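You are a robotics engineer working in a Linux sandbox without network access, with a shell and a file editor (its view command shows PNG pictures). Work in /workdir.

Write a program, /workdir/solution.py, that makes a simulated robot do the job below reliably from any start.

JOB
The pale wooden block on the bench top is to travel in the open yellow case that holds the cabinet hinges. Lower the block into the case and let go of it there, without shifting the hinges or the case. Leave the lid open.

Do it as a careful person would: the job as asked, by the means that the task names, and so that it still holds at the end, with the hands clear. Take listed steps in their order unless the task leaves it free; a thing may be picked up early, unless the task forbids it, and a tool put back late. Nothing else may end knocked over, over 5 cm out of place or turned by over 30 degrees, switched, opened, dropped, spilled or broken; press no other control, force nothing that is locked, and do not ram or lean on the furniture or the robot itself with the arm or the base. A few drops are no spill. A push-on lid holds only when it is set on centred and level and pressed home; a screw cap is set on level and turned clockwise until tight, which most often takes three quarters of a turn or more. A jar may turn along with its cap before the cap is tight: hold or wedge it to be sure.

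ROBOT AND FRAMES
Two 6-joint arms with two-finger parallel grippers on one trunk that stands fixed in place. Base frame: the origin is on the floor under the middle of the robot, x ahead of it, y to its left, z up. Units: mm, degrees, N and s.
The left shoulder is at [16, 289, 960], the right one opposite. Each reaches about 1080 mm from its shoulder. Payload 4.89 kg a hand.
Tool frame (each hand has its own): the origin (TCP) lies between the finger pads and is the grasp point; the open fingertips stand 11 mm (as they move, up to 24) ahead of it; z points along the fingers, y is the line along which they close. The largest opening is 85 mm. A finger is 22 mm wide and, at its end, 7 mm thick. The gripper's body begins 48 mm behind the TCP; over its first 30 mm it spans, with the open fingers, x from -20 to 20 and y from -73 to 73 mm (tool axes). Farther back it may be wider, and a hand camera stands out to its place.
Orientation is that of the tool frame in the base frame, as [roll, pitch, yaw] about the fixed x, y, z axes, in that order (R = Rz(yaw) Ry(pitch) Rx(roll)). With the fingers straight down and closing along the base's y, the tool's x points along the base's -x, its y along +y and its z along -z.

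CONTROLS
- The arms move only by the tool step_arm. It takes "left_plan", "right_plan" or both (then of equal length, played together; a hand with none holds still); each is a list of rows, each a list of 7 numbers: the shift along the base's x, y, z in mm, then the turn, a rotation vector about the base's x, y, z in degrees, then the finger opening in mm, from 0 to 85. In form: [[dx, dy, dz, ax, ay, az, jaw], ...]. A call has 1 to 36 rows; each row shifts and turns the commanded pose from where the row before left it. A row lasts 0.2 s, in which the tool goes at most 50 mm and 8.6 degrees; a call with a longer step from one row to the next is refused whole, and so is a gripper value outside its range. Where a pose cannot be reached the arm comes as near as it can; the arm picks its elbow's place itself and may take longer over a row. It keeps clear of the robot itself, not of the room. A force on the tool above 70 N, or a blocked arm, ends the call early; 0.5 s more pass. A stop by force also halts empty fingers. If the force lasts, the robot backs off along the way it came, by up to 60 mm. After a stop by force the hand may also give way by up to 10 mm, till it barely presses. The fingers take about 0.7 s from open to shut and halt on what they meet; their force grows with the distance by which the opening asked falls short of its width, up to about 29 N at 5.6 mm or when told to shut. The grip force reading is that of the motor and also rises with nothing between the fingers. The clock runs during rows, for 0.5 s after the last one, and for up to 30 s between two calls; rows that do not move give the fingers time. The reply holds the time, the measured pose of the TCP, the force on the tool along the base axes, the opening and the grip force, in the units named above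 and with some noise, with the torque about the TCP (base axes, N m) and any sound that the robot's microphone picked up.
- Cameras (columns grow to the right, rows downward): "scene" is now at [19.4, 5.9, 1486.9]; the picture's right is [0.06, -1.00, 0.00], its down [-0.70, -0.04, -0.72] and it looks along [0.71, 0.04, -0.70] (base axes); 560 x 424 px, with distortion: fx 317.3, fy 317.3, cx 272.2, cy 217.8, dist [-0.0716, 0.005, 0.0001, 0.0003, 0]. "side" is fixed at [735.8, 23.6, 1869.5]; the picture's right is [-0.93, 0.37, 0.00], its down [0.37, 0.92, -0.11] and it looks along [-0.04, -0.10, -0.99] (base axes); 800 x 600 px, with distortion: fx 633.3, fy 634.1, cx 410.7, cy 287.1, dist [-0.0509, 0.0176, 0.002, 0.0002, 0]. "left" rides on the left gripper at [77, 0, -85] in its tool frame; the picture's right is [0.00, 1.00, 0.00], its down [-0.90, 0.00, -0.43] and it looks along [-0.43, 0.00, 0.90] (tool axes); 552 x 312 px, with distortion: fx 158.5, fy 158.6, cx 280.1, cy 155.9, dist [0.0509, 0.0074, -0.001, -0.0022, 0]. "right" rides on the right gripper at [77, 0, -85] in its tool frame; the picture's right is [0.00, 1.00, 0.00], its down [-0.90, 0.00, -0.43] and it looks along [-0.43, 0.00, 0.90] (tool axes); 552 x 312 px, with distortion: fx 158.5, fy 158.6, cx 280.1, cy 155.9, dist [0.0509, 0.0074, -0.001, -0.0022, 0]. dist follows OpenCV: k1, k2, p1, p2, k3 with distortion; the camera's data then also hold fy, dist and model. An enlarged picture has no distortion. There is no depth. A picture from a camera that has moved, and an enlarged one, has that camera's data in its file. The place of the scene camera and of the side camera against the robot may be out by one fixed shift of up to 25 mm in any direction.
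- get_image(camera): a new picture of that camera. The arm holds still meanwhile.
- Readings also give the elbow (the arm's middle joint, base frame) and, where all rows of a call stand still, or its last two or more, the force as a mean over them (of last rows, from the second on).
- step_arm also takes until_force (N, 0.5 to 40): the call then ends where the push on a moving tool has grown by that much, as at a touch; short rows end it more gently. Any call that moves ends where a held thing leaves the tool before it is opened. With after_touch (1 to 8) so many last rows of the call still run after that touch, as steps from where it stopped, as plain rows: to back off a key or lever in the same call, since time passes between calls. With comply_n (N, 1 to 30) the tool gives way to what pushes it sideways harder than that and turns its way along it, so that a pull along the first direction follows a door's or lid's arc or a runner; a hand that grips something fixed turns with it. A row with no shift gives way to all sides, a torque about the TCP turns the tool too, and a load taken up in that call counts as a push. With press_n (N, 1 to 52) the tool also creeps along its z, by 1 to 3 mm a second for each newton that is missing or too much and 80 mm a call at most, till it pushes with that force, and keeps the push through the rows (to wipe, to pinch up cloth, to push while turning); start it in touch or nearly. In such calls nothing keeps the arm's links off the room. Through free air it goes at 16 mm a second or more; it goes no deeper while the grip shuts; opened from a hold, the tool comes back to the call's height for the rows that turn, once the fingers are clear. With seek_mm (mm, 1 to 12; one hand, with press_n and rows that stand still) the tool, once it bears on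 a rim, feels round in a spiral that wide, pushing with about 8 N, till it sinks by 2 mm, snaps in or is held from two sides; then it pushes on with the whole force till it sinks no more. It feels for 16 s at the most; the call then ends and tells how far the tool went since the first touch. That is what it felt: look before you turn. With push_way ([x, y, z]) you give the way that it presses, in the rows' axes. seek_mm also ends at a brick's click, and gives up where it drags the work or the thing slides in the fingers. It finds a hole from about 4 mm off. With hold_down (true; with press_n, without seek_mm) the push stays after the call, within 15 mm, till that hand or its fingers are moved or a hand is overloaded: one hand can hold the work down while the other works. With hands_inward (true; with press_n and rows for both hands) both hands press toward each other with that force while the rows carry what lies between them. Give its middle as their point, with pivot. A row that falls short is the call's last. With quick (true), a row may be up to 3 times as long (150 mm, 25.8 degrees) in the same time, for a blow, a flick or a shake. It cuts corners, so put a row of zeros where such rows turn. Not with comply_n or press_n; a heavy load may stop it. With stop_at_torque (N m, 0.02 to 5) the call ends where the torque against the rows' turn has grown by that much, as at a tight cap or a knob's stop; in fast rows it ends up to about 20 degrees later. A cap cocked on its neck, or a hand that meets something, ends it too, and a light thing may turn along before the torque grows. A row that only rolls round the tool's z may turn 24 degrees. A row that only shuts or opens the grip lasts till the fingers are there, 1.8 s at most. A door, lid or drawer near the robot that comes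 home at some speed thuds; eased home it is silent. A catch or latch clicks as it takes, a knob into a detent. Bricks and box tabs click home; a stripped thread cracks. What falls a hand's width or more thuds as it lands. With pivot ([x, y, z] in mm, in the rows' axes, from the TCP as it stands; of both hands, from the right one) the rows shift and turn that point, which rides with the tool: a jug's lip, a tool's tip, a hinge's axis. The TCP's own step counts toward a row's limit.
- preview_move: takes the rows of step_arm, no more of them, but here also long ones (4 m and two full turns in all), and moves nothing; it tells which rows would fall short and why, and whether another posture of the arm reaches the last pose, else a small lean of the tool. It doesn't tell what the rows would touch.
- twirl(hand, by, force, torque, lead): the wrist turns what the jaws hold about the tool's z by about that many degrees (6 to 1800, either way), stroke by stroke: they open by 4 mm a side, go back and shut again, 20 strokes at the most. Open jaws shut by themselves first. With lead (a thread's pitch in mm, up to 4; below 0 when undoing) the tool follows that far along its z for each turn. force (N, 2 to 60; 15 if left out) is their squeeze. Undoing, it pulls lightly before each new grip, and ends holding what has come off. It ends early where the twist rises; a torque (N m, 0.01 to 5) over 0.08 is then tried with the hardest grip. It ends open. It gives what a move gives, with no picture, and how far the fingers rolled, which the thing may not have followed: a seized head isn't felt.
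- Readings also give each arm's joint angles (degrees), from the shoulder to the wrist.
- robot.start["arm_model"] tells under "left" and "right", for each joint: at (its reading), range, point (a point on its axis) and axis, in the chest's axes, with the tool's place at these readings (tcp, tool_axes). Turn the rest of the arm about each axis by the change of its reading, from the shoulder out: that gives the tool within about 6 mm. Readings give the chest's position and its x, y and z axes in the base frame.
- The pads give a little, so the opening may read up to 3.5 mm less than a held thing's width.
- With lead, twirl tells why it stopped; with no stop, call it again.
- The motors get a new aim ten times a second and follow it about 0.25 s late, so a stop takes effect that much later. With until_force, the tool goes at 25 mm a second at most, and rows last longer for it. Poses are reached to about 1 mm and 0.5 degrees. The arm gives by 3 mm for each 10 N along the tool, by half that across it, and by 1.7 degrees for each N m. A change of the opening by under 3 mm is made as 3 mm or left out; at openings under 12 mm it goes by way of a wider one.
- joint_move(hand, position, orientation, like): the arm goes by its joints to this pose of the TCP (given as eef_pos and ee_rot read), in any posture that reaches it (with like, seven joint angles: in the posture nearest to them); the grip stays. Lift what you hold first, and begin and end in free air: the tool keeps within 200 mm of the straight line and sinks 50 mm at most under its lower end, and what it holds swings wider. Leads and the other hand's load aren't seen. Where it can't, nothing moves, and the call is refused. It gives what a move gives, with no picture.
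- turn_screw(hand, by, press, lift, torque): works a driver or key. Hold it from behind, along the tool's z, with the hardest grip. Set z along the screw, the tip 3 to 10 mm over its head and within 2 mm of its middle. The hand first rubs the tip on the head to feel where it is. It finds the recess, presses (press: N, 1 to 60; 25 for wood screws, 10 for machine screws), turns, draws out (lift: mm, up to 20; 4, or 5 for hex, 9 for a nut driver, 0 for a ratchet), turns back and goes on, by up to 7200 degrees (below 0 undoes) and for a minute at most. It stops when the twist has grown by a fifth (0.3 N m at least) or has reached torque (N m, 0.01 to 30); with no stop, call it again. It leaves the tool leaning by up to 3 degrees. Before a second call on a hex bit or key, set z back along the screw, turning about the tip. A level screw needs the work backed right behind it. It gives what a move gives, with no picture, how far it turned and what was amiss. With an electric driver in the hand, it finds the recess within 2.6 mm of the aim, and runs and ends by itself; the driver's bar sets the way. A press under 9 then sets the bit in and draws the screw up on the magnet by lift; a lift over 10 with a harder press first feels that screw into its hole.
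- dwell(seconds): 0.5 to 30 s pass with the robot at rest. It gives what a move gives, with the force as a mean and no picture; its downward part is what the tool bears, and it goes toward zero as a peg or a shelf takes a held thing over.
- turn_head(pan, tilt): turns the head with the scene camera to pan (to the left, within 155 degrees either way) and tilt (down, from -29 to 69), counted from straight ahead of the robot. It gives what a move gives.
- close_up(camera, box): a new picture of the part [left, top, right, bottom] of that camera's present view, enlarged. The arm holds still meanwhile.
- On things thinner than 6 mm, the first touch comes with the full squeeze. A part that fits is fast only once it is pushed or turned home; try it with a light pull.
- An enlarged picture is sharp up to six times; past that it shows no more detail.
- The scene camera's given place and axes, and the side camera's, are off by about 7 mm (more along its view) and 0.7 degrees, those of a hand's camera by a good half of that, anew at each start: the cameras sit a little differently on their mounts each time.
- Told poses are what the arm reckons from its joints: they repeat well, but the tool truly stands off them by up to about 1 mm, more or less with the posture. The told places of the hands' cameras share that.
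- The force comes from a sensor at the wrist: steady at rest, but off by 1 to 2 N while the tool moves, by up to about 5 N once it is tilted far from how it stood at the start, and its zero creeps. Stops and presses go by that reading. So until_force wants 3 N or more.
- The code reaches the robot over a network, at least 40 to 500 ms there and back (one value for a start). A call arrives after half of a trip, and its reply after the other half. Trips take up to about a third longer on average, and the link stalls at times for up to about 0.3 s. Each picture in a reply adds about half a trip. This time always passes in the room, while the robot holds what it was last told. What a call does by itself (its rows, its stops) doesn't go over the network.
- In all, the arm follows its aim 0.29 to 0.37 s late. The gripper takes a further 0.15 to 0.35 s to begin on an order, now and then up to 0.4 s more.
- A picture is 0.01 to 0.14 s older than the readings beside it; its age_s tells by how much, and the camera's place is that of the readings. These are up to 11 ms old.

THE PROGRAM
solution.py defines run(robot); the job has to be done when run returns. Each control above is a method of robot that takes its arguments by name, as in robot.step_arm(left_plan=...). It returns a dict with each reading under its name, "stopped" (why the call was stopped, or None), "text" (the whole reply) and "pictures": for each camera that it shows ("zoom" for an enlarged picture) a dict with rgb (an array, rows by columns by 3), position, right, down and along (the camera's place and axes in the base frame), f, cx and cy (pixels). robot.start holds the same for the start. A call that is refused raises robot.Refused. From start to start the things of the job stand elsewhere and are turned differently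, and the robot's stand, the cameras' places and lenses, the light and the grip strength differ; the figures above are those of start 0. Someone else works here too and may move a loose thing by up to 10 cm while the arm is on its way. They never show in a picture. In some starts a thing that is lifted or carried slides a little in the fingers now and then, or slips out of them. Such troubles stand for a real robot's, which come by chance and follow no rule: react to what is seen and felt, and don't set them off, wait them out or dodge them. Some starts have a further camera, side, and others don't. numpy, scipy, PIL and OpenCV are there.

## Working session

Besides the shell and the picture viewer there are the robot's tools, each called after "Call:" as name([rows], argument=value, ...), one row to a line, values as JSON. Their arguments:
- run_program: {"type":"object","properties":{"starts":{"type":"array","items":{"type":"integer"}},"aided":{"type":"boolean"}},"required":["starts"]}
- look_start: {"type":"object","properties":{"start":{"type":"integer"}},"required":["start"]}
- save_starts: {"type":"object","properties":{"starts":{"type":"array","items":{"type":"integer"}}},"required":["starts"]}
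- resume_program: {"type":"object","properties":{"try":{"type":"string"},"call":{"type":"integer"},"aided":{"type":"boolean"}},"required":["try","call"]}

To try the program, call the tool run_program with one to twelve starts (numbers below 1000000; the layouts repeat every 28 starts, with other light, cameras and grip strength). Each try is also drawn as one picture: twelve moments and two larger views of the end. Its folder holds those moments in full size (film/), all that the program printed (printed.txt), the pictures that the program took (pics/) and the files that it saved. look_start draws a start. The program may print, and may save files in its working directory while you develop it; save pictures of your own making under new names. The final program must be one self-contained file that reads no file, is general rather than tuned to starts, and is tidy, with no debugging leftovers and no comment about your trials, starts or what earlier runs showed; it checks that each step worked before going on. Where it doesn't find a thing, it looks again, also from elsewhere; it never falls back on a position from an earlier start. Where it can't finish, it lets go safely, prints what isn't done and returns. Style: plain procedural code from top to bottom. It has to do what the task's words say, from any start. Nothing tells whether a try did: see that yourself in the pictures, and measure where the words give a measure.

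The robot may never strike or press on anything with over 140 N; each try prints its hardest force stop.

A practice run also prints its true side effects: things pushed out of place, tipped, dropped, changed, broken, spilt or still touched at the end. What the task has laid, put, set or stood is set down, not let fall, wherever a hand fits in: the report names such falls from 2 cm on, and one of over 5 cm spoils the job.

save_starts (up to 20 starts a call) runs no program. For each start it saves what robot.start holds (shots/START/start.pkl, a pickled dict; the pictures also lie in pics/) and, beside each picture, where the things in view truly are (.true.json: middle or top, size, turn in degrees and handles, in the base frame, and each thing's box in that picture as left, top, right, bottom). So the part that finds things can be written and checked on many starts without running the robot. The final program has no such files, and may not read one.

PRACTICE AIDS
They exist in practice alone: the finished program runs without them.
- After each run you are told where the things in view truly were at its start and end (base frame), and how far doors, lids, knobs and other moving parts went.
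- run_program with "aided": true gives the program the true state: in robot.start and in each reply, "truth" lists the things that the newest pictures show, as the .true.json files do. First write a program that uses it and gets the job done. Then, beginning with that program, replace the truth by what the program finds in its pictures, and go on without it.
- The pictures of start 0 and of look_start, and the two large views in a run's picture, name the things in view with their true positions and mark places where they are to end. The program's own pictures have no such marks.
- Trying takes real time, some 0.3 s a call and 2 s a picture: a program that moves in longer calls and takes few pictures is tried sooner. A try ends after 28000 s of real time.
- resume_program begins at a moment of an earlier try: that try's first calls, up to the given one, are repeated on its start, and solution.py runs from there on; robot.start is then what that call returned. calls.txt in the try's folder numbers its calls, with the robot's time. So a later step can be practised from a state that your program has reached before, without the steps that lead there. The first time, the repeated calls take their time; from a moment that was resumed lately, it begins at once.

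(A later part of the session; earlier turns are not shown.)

View /workdir/dev/a.png

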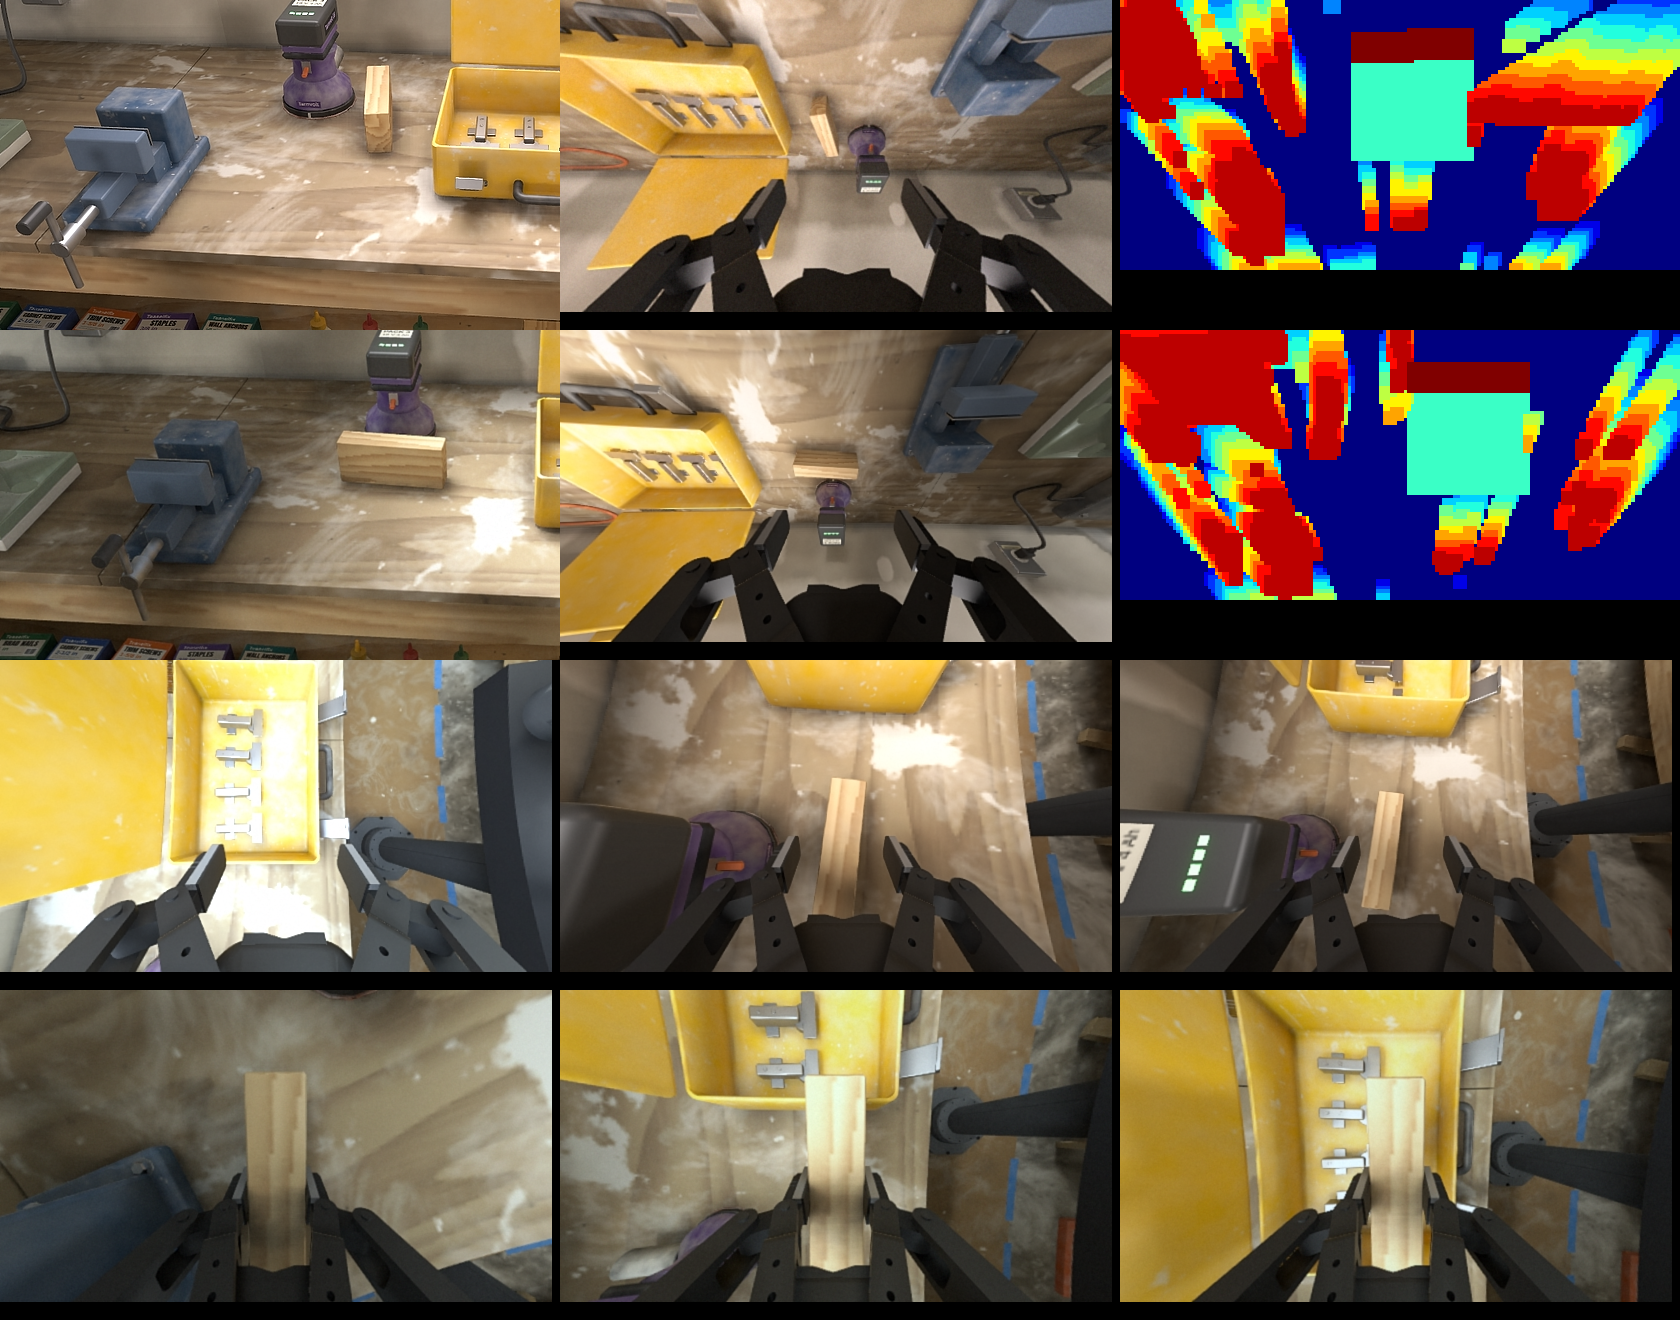

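```bash
cd /workdir; ls; ls dev runs; wc -l dev/p*.py; cat dev/p1_vision.py
```

```text
dev
pics
runs
shots
solution.py
start0
dev:
a.png
b.png
build.sh
c.png
ed.py
explore1.py
log.py
lp.py
mont.py
p1_vision.py
p2_plan.py
p3_act.py
reach.py
t1.py
t2.py
t3.py
tr.py
util.py

runs:
003_start11
004_start11
005_start24
006_start17
006_start2
006_start26
006_start9
  329 dev/p1_vision.py
  172 dev/p2_plan.py
  348 dev/p3_act.py
  849 total
"""Put the pale wooden block into the open yellow case, beside the hinges.

Lengths are in mm and angles in degrees, in the base frame.
A box's pose is [x, y, z, yaw, pitch, roll] of its middle.
A hand's pose is [x, y, z, heading, tilt, lean] of its TCP: the heading is the way that its camera
side faces, the tilt swings the fingers that way and the lean swings them sideways.
"""
import cv2
import numpy as np
from scipy import ndimage
from scipy.spatial.transform import Rotation

BENCH_Z = 880.0
CASE = np.array([230.0, 330.0, 85.0])
LID = np.array([235.0, 330.0, 10.0])
LID_ON_CASE = np.array([148.0, 0.0, 160.0])
WALL = 5.0
FLOOR_Z = BENCH_Z + WALL
RIM_Z = BENCH_Z + CASE[2]
BLOCK = {"on edge": np.array([160.0, 38.0, 70.0]),
         "flat": np.array([160.0, 70.0, 38.0]),
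         "on end": np.array([70.0, 38.0, 160.0])}

SIDE = {"left": 1, "right": -1}
GRIP_DEPTH = 9.0
MAX_TILT = 41.0
CLEAR_OF_BLOCK = 45.0
CLEAR_OF_RIM = 105.0
CARRY_Z = 1060.0
MAP_X, MAP_Y, MAP_CELL = np.arange(480.0, 1250.0, 10.0), np.arange(-800.0, 800.0, 10.0), 10.0
# Corners of the open gripper, its camera and the wrist, in the tool frame.
HAND_SHAPE = np.array([[x, y * side, z] for side in (-1, 0, 1) for x, y, z in [
    (-11, 42, 18), (11, 42, 18), (-14, 66, -33), (14, 66, -33), (-20, 72, -75), (20, 72, -75),
    (-57, 22, -90), (-40, 38, -115), (40, 38, -115), (62, 16, -88), (96, 16, -88),
    (-42, 40, -160), (42, 40, -160), (-55, 55, -215), (55, 55, -215)]], float)


# ---------------------------------------------------------------- geometry

def grid(*axes):
    """Every combination of the given values, one to a row."""
    return np.stack(np.meshgrid(*axes, indexing="ij"), -1).reshape(-1, len(axes)).astype(float)


def span(half, step):
    """Values from -half to half that include zero."""
    return step * np.arange(-(half // step), half // step + 1)


def box_axes(poses):
    """Rotation matrices of box poses."""
    angles = np.asarray(poses)[..., [3, 5, 4]] * [1, 1, -1]
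    return Rotation.from_euler("ZXY", angles, degrees=True).as_matrix()


def tool_axes(poses):
    """Rotation matrices of hand poses."""
    return box_axes(poses) * [1, -1, -1]


def shifted(poses, x=0.0, y=0.0, z=0.0, yaw=0.0, pitch=0.0):
    """Poses moved along their own level axes and turned."""
    poses = np.array(poses, float)
    cos, sin = np.cos(np.radians(poses[..., 3])), np.sin(np.radians(poses[..., 3]))
    change = np.broadcast_arrays(x * cos - y * sin, x * sin + y * cos, z, yaw, pitch, 0.0)
    return poses + np.stack(change, -1)


def local(pose, points):
    """Points in the frame of a box's pose."""
    return (np.asarray(points)[..., :3] - pose[:3]) @ box_axes(pose)


def half_turn(angle):
    """An angle between undirected lines, from -90 to 90."""
    return (angle + 90) % 180 - 90


def project(picture, points):
    """Pixels of points, and whether the picture covers them."""
    rays = points - picture["position"]
    depth = rays @ picture["along"]
    x = rays @ picture["right"] / np.maximum(depth, 1.0)
    y = rays @ picture["down"] / np.maximum(depth, 1.0)
    k1, k2, p1, p2, k3 = picture.get("dist", np.zeros(5))
    r2 = np.minimum(x * x + y * y, 5.0)
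    gain = 1 + r2 * (k1 + r2 * (k2 + r2 * k3))
    u = picture["cx"] + picture["f"] * (x * gain + 2 * p1 * x * y + p2 * (r2 + 2 * x * x))
    v = picture["cy"] + picture.get("fy", picture["f"]) * (y * gain + 2 * p2 * x * y + p1 * (r2 + 2 * y * y))
    rows, columns = picture["rgb"].shape[:2]
    covered = (depth > 20) & (r2 < 5) & (u > 1) & (u < columns - 2) & (v > 1) & (v < rows - 2)
    return np.stack([u, v], -1), covered


def sample(image, pixels):
    """An image's interpolated values at pixels."""
    flat = pixels.reshape(-1, 2).astype(np.float32)
    table = np.pad(flat, ((0, -len(flat) % 1024), (0, 0))).reshape(-1, 1024, 2)
    values = cv2.remap(image, table, None, cv2.INTER_LINEAR, borderMode=cv2.BORDER_REPLICATE)
    return values.reshape((-1,) + image.shape[2:])[:len(flat)].reshape(pixels.shape[:-1] + image.shape[2:])


# ---------------------------------------------------------------- seeing

def prepare(picture, opening=None):
    """Add colour maps to a picture, and for a hand camera the part that the gripper hides."""
    lab = cv2.cvtColor(picture["rgb"].astype(np.float32) / 255, cv2.COLOR_RGB2Lab)
    hidden = np.zeros(lab.shape[:2], np.float32)
    if opening is not None:
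        v, u = np.indices(hidden.shape)
        x, y = (u - picture["cx"]) / picture["f"], (v - picture["cy"]) / picture["f"]
        fingers = (np.abs(x) > opening / 280) & (y > np.maximum(0.09, 0.65 * np.abs(x) - opening / 400 - 0.04))
        hidden[fingers | (y > 0.57)] = 1
    return dict(picture, lab=lab, hidden=hidden)


def outline(picture, image, poses, size, gap, count):
    """Image values just inside and outside the outlines of boxes, by pose, edge and point, with weights."""
    axes = box_axes(poses)
    eye = np.einsum("nij,ni->nj", axes, picture["position"] - poses[:, :3])
    edges, on_outline = [], []
    for along, a, b in grid([0, 1, 2], [-1, 1], [-1, 1]).astype(int):
        i, j = (along + 1) % 3, (along + 2) % 3
        edge = np.zeros((count, 3))
        edge[:, along], edge[:, i], edge[:, j] = np.linspace(-0.8, 0.8, count), a, b
        edges.append(edge * size / 2)
        on_outline.append((a * eye[:, i] > size[i] / 2) != (b * eye[:, j] > size[j] / 2))
    on_outline = np.stack(on_outline, 1)
    chosen = np.argsort(~on_outline, axis=1, kind="stable")[:, :6]
    points = np.array(edges)[chosen] @ axes.transpose(0, 2, 1)[:, None] + poses[:, None, None, :3]
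    pixels, covered = project(picture, points)
    normal = np.gradient(pixels, axis=2)[..., ::-1] * [1, -1]
    normal /= np.linalg.norm(normal, axis=-1, keepdims=True) + 1e-9
    middle = project(picture, poses[:, None, None, :3])[0]
    normal *= gap * np.sign(np.sum(normal * (pixels - middle), -1, keepdims=True))
    seen = covered & (sample(picture["hidden"], pixels) < 0.5)
    weight = seen & np.take_along_axis(on_outline, chosen, 1)[..., None]
    return sample(image, pixels - normal), sample(image, pixels + normal), weight.astype(np.float32)


def climb(score, pose, steps, rounds):
    """Improve a pose by trying every mix of the steps around it, halving them where none helps."""
    mixes = grid(*[[0, -1, 1]] * len(steps))
    for _ in range(12 * rounds):
        trials = pose + mixes @ steps
        scores = score(trials)
        best = int(np.argmax(scores))
        pose = trials[best]
        if best == 0:
            steps, rounds = steps / 2, rounds - 1
        if rounds == 0:
            break
    return pose, float(scores[best])


def level_steps(shift, turn):
    """Steps for climb that keep a box level."""
    return np.diag([shift, shift, 0.0, turn, 0.0, 0.0])[[0, 1, 3]]


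def bench_colour(picture, middle):
    """The usual Lab colour of the bench around a place."""
    pixels, covered = project(picture, grid(middle[0] + span(150, 10), middle[1] + span(350, 10), [BENCH_Z]))
    colours = sample(picture["lab"], pixels[covered]) if covered.any() else picture["lab"].reshape(-1, 3)
    woody = (colours[:, 2] > 6) & (colours[:, 2] < 38) & (colours[:, 0] > 0.6 * np.percentile(colours[:, 0], 80))
    return np.median(colours[woody] if woody.any() else colours, 0)


def block_scorer(picture, size, bench, gap, count):
    """A function that tells, from 0 to 1, how well poses fit a box that is yellower than the bench."""
    image = cv2.GaussianBlur(picture["lab"], (0, 0), 0.45 * gap)
    case_yellow = 0.7 * bench[2] + 25

    def score(poses):
        inner, outer, weight = outline(picture, image, poses, size, gap, count)
        yellow, beyond = inner[..., 2], outer[..., 2]
        step = np.where(beyond > case_yellow, 0.4 * (beyond - yellow), yellow - np.maximum(beyond, bench[2] - 4))
        step += 0.15 * np.minimum(np.abs(inner[..., 0] - outer[..., 0]), 30)
        wooden = np.clip((yellow - bench[2] + 8) / 8, 0, 1) * np.clip((case_yellow + 6 - yellow) / 6, 0, 1)
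        support = step / (np.abs(step) + 4) * wooden
        edge_weight = weight.mean(2)
        edge_support = np.maximum((support * weight).mean(2) / (edge_weight + 1e-6), 0)
        return ((np.sqrt(edge_support) * edge_weight).sum(1) / np.maximum(edge_weight.sum(1), 3.0)) ** 2

    return score


def find_block(picture, places, stance):
    """The best pose for the block with its foot near one of the places, and its score."""
    size = BLOCK[stance]
    places = places + [0, 0, size[2] / 2]
    pixels, covered = project(picture, places)
    if not covered.any():
        return None, 0.0
    bench = bench_colour(picture, places[covered].mean(0))
    yellowness = sample(cv2.GaussianBlur(picture["lab"][..., 2], (0, 0), 1.5), pixels)
    places = places[covered & (yellowness >= min(bench[2], yellowness[covered].max()))]
    scale = picture["f"] / np.median((places - picture["position"]) @ picture["along"])
    rough = block_scorer(picture, size, bench, max(1.5, 6 * scale), 4)
    fine = block_scorer(picture, size, bench, max(1.6, 3 * scale), 12)
    yaws = np.arange(0, 180, 6)
    scores = np.array([rough(np.c_[places, np.tile([yaw, 0, 0], (len(places), 1))]) for yaw in yaws])
    poses = np.c_[places, yaws[scores.argmax(0)], np.zeros((len(places), 2))]
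    scores = scores.max(0)
    fits = []
    for _ in range(8):
        pose = poses[np.argmax(scores)]
        scores[np.linalg.norm(places - pose[:3], axis=1) < 15] = -1
        pose = climb(rough, pose, level_steps(3, 3), 1)[0]
        fits.append(climb(fine, pose, level_steps(2, 2), 3))
    return max(fits, key=lambda fit: fit[1])


def yellow_map(picture):
    """How much each pixel has of the case's yellow, from 0 to 1."""
    return np.clip((cv2.GaussianBlur(picture["lab"][..., 2], (0, 0), 0.7) - 22) / 26, 0, 1)


def spot_case(picture):
    """A rough pose of the case, from where the largest yellow patch meets the bench."""
    yellowness = cv2.GaussianBlur(picture["lab"][..., 2], (0, 0), 0.7)
    limit = 0.7 * bench_colour(picture, [850, 0])[2] + 22
    patches, count = ndimage.label(ndimage.binary_closing(yellowness > limit, iterations=2))
    if count == 0:
        return None
    patch = patches == 1 + np.argmax(np.bincount(patches.ravel())[1:])
    places = grid(np.arange(500, 1300, 8), span(900, 8), [BENCH_Z])
    pixels, covered = project(picture, places)
    places = places[covered & (sample(patch.astype(np.float32), pixels) > 0.5)]
    if len(places) < 300:
        return None
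    front = np.percentile(places[:, 0], 2)
    side = np.median(places[places[:, 0] < front + 100, 1])
    return np.array([front + CASE[0] / 2, side, BENCH_Z + CASE[2] / 2, 0, 0, 0])


def case_scorer(picture, gap, count, with_lid):
    """A function that tells, from 0 to 1, how well poses fit the yellow case in the picture."""
    image = cv2.GaussianBlur(yellow_map(picture), (0, 0), 0.45 * gap)

    def score(poses):
        parts = [(poses, CASE)] + [(shifted(poses, *LID_ON_CASE, pitch=80), LID)] * with_lid
        outlines = [outline(picture, image, boxes, size, gap, count) for boxes, size in parts]
        inner, outer, weight = np.concatenate(outlines, axis=2)
        return (np.maximum(inner - outer, 0) * weight).sum((1, 2)) / np.maximum(weight.sum((1, 2)), 1.5 * count)

    return score


def find_case(picture, guess, shift, turn):
    """The best pose of the case within a shift and a turn of the guess, and its score."""
    scale = picture["f"] / np.linalg.norm(guess[:3] - picture["position"])
    rough = case_scorer(picture, max(2.0, 8 * scale), 10, False)
    poses = guess + grid(span(shift, 8), span(shift, 8), [0], span(turn, 3), [0], [0])
    pose = climb(rough, poses[np.argmax(rough(poses))], level_steps(4, 1.5), 2)[0]
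    return climb(case_scorer(picture, 2.5, 30, False), pose, level_steps(2, 0.8), 4)


def camera_error(picture, case):
    """The shift of a far camera that makes its picture agree with the case's known pose."""
    rough = case_scorer(picture, 3.0, 10, True)
    poses = case + grid(span(64, 8), span(56, 8), span(32, 8), [0], [0], [0])
    pose = climb(case_scorer(picture, 2.0, 20, True), poses[np.argmax(rough(poses))], 4 * np.eye(6)[:3], 3)[0]
    return case[:3] - pose[:3]


def find_hinges(picture, case):
    """Points of the hinges, in the case's frame: what is grey on its floor."""
    xs, ys = span(CASE[0] / 2 - 15, 2), span(CASE[1] / 2 - 15, 2)
    points = grid(xs, ys, [FLOOR_Z + 3 - case[2]])
    pixels, covered = project(picture, case[:3] + points @ box_axes(case).T)
    eye = local(case, picture["position"])
    at_rim = points + (eye - points) * (CASE[2] / 2 - points[0, 2]) / (eye[2] - points[0, 2])
    seen = covered & (sample(picture["hidden"], pixels) < 0.5) & np.all(np.abs(at_rim[:, :2]) < CASE[:2] / 2 - 10, 1)
    if seen.sum() < 0.3 * len(points):
        return points[:0]
    yellowness = sample(cv2.GaussianBlur(picture["lab"][..., 2], (0, 0), 0.6), pixels)
    metal, floor = np.percentile(yellowness[seen], [3, 50])
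    grey = (seen & (yellowness < 0.6 * metal + 0.4 * floor)).reshape(len(xs), len(ys))
    patches, count = ndimage.label(ndimage.binary_opening(grey, np.ones((3, 3))))
    flat = patches.ravel()
    hinges = [k for k in range(1, count + 1)
              if np.sum(flat == k) > 100 and np.percentile(yellowness[flat == k], 30) < 0.8 * metal + 0.2 * floor]
    return points[np.isin(flat, hinges)]


def fit_held_block(picture, guess, size, steps):
    """The pose of the block in the fingers, changed from the guess by the steps only, and its score."""
    def scorer(gap):
        image = cv2.GaussianBlur(picture["lab"], (0, 0), 0.45 * gap)

        def score(poses):
            inner, outer, weight = outline(picture, image, poses, size, gap, 40)
            contrast = np.linalg.norm((inner - outer) * np.float32([0.6, 1, 1]), axis=-1)
            return (contrast / (contrast + 12) * weight).sum((1, 2)) / np.maximum(weight.sum((1, 2)), 40)

        return score

    rough = scorer(3.0)
    poses = guess + grid(*[span(6, 1)] * len(steps)) @ steps
    return climb(scorer(1.8), poses[np.argmax(rough(poses))], steps / 2, 4)


def obstacle_heights(pictures, case):
    """How high things reach over each cell of the bench: the space that no picture shows to be clear."""
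    levels = np.arange(BENCH_Z + 20, BENCH_Z + 190, 15)
    points = grid(MAP_X, MAP_Y, levels)
    filled, clear = np.zeros(len(points), bool), np.zeros(len(points), bool)
    for picture, slack in pictures:
        bench = bench_colour(picture, case)
        lab = cv2.GaussianBlur(picture["lab"], (0, 0), 1.0)
        tint = lab[..., 2] / (lab[..., 0] + 16) - bench[2] / (bench[0] + 16)
        foreign = ((tint < -0.07) & (lab[..., 0] < 0.75 * bench[0])) | (lab[..., 2] < bench[2] - 23)
        foreign = ndimage.binary_closing(ndimage.binary_opening(foreign), iterations=3)
        foreign = ndimage.binary_dilation(ndimage.binary_fill_holes(foreign), iterations=slack)
        pixels, covered = project(picture, points)
        seen = covered & (sample(picture["hidden"], pixels) < 0.5)
        hit = sample(foreign.astype(np.float32), pixels) > 0.5
        filled |= seen & hit
        clear |= seen & ~hit
    solid = (filled & ~clear).reshape(len(MAP_X), len(MAP_Y), len(levels))
    heights = ndimage.grey_opening(np.where(solid, levels, 0.0).max(2), size=2)
    cells = local(case, grid(MAP_X, MAP_Y, [0])).reshape(len(MAP_X), len(MAP_Y), 3)
    beside, behind = np.abs(cells[..., 1]) < CASE[1] / 2 + 3, cells[..., 0] - CASE[0] / 2
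    heights[beside & (behind > -CASE[0] - 55) & (behind < 0)] = RIM_Z
    heights[beside & (behind >= 0) & (behind < 70)] = RIM_Z + LID[0] + 15
    return ndimage.grey_dilation(heights, size=3)
```

```bash
cd /workdir; cat dev/p2_plan.py
```

```text
# ---------------------------------------------------------------- planning

def arm_geometry(start, hand):
    """The lengths that decide an arm's reach, from its joint model."""
    model, chest = start["arm_model"][hand], np.array(start["chest position"])
    points, axes = np.array(model["point"]), np.array(model["axis"])
    links = points[[3, 4]] - points[[1, 3]]
    return {"base": chest + points[0] @ np.array(start["chest axes"]),
            "length": np.linalg.norm(np.cross(links, axes[1]), axis=1).sum(),
            "offset": (points[5] - points[0]) @ axes[1],
            "wrist": abs((points[6] - points[5]) @ axes[5]),
            "tool": abs((np.array(model["tcp"]) - points[5]) @ axes[6])}


def posture(arm, poses):
    """For hand poses: the arm's bearing, its spare length, and the last joint's angle from its dead end."""
    axes = tool_axes(poses)
    wrist = poses[..., :3] - arm["tool"] * axes[..., 2] - arm["base"]
    radius = np.maximum(np.hypot(wrist[..., 0], wrist[..., 1]), abs(arm["offset"]))
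    bearing = np.arctan2(wrist[..., 1], wrist[..., 0]) - np.arcsin(arm["offset"] / radius)
    across = np.stack([-np.sin(bearing), np.cos(bearing), 0 * bearing], -1)
    outward = np.cross(axes[..., 2], across)
    outward /= np.linalg.norm(outward, axis=-1, keepdims=True)
    spare = arm["length"] - np.linalg.norm(np.cross(wrist - arm["wrist"] * outward, across), axis=-1)
    roll = np.degrees(np.arctan2(np.sum(outward * axes[..., 1], -1), np.sum(outward * axes[..., 0], -1))) % 360
    return np.degrees(bearing), spare, roll


def reachable(arm, poses, spare_length=4.0):
    """Whether the arm reaches the poses with the elbow still bent and the last joint within its range."""
    _, spare, roll = posture(arm, poses)
    return (spare > spare_length) & (np.abs(roll - 180) < 173)


def unwound(arm, pose):
    """The same hand pose with its heading counted as the last joint turns."""
    bearing, _, roll = posture(arm, pose)
    return shifted(pose, yaw=360 * np.round((bearing + roll - pose[3]) / 360))


def drawn_in(arm, pose, least=0.0):
    """The pose, drawn toward the shoulder by at least so much and until the arm is long enough."""
    way = np.r_[arm["base"][:2] - pose[:2], 0, 0, 0, 0]
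    poses = pose + np.arange(least, 500, 5)[:, None] * way / np.linalg.norm(way)
    return poses[np.argmax(posture(arm, poses)[1] > 6)]


def raised(arm, pose, by):
    """The pose lifted, and leaned as little as keeps it within reach."""
    poses = shifted(pose, z=by) + np.outer(sorted(span(10, 2), key=abs), [0, 0, 0, 0, 0, 1])
    spare = posture(arm, poses)[1]
    return poses[np.argmax(np.minimum(spare, 10))]


def overlap(heights, poses, points, axes=tool_axes):
    """For each pose, how deep the points that ride on it lie in obstacles."""
    world = points @ np.swapaxes(axes(poses), -1, -2) + poses[..., None, :3]
    i = np.clip(np.round((world[..., 0] - MAP_X[0]) / MAP_CELL).astype(int), 0, len(MAP_X) - 1)
    j = np.clip(np.round((world[..., 1] - MAP_Y[0]) / MAP_CELL).astype(int), 0, len(MAP_Y) - 1)
    return np.maximum(heights[i, j] + 8 - world[..., 2], 0).max(-1)


def box_shape(size):
    """Points all over a box, in its own frame."""
    return grid(*[np.linspace(-length / 2, length / 2, 2 + int(length // 45)) for length in size])


def route(arm, heights, start, goal, shape):
    """Waypoints from start to goal that stay within reach and clear of obstacles."""
    start, goal = unwound(arm, start), unwound(arm, goal)
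    routes = [[start, goal]]
    for height, back_first, back_last in grid([CARRY_Z, CARRY_Z + 70, CARRY_Z + 130], [0, 80, 160], [0, 80]):
        first, last = (shifted(pose, z=max(height - pose[2], 0)) for pose in (start, goal))
        routes.append([start, drawn_in(arm, first, back_first), drawn_in(arm, last, back_last), goal])

    def cost(waypoints):
        poses = np.concatenate([np.linspace(a, b, 16) for a, b in zip(waypoints, waypoints[1:])])
        length = np.linalg.norm(np.diff(poses[:, :3], axis=0), axis=1).sum()
        return length + 600 * overlap(heights, poses, shape).mean() + 2000 * np.sum(~reachable(arm, poses, 2.0))

    return min(routes, key=cost)


def grasp_poses(blocks, size, tilt):
    """Hand poses that hold level blocks across their width, just under the top."""
    return shifted(blocks, z=size[2] / 2 - GRIP_DEPTH, pitch=tilt)


def hand_for(blocks, grip):
    """Hand poses that bring a held block to the given poses. The grip is the hand's pose in the block's frame."""
    cos, sin = np.cos(np.radians(blocks[..., 4])), np.sin(np.radians(blocks[..., 4]))
    return shifted(blocks, x=grip[0] * cos - grip[2] * sin, z=grip[0] * sin + grip[2] * cos, pitch=grip[4])


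def block_in(hand_pose, grip):
    """The pose of the block that a hand holds with this grip."""
    block = shifted(hand_pose, pitch=-grip[4])
    block[:3] -= box_axes(block) @ grip[:3]
    return block


def seat_in_case(world, hand, grip, spare_length=2.0):
    """The hand pose that stands the block between the front wall and the hinges, or None if there is none."""
    arm, hinges = world["arms"][hand], world["hinges"]
    size, tilt = BLOCK["on edge"], abs(grip[4])
    nearest = -CASE[0] / 2 + WALL + np.interp(tilt, [0, 20, 30, 40], [35, 42, 50, 52])
    for along in (30, 45, 58):
        middle = SIDE[hand] * along
        beside = hinges[np.abs(hinges[:, 1] - middle) < size[0] / 2 + 15, 0]
        farthest = min(beside.min(initial=CASE[0] / 2) - size[1] / 2, nearest + 40)
        block = shifted(world["case"], (nearest + farthest) / 2, middle, FLOOR_Z + size[2] / 2 - world["case"][2],
                        yaw=-90 * SIDE[hand])
        pose = hand_for(block, grip)
        poses = np.array([pose, raised(arm, pose, CLEAR_OF_RIM + 10)])
        if tilt < MAX_TILT and farthest - nearest > 6 and reachable(arm, poses, spare_length).all():
            return pose
    return None


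def seating_tilts(world, hand):
    """The tilts of a fresh grip with which this hand can stand the block in the case."""
    grips = [grasp_poses(np.zeros(6), BLOCK["on edge"], tilt) for tilt in np.arange(0, MAX_TILT, 5)]
    return [grip[4] for grip in grips if seat_in_case(world, hand, grip, 10.0) is not None]


def can_stand(world, hand, poses):
    """Whether the hand reaches poses at the bench and can rise straight from them."""
    arm = world["arms"][hand]
    return reachable(arm, poses) & reachable(arm, shifted(poses, z=CLEAR_OF_BLOCK))


def choose_grasp(world, block, stance, failed):
    """The best hand and pose for taking the block, rather one that goes on to the case; None if it is out of reach."""
    best, lowest = None, np.inf
    options = grid([0, 180], [0, -7, 7], np.arange(0, 50, 5), span(24, 6))
    turn, skew, tilt, lean = options.T
    poses = grasp_poses(shifted(block, yaw=turn + skew), BLOCK[stance], tilt)
    poses[:, 5] = lean
    shared = 0.3 * np.abs(tilt - 15) + 3 * np.abs(skew) + 8 * np.abs(lean) + 4 * overlap(world["heights"], poses, HAND_SHAPE)
    for hand in SIDE:
        cost = shared + 60 * ~np.isin(tilt, seating_tilts(world, hand))
        for failed_hand, pose in failed:
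            alike = (np.cos(np.radians(poses[:, 3] - pose[3])) > 0) & (np.abs(tilt - pose[4]) < 12)
            cost = cost + 90 * (alike & (failed_hand == hand))
        cost[~can_stand(world, hand, poses)] = np.inf
        if cost.min() < lowest:
            best, lowest = (hand, poses[np.argmin(cost)]), cost.min()
    return best


def choose_rest(world, hand, grip):
    """A hand pose that stands the held block on free bench, from where one of the hands can take it to the case."""
    size, case, heights = BLOCK["on edge"], world["case"], world["heights"]
    blocks = grid(case[0] + np.arange(-105, 50, 25), case[1] + span(560, 20), [BENCH_Z + size[2] / 2],
                  np.arange(0, 360, 15), [0], [0])
    poses = hand_for(blocks, grip)
    free = can_stand(world, hand, poses) & (overlap(heights, blocks, box_shape(size + [24, 24, 0]), box_axes) == 0)
    blocks, poses = blocks[free], poses[free]
    if not len(blocks):
        return None
    onward = np.full(len(blocks), 500.0)
    for other in SIDE:
        for tilt in seating_tilts(world, other):
            for turn in (0, 180):
                grasps = grasp_poses(shifted(blocks, yaw=turn), size, tilt)
                spare = posture(world["arms"][other], shifted(grasps, z=CLEAR_OF_BLOCK))[1]
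                cost = 0.3 * tilt + 4 * overlap(heights, grasps, HAND_SHAPE) + 2 * np.maximum(20 - spare, 0)
                onward = np.where(can_stand(world, other, grasps), np.minimum(onward, cost), onward)
    distance = np.linalg.norm(poses[:, :2] - hand_pose(world, hand)[:2], axis=1)
    return poses[np.argmin(onward + 4 * overlap(heights, poses, HAND_SHAPE) + 0.05 * distance)]
```

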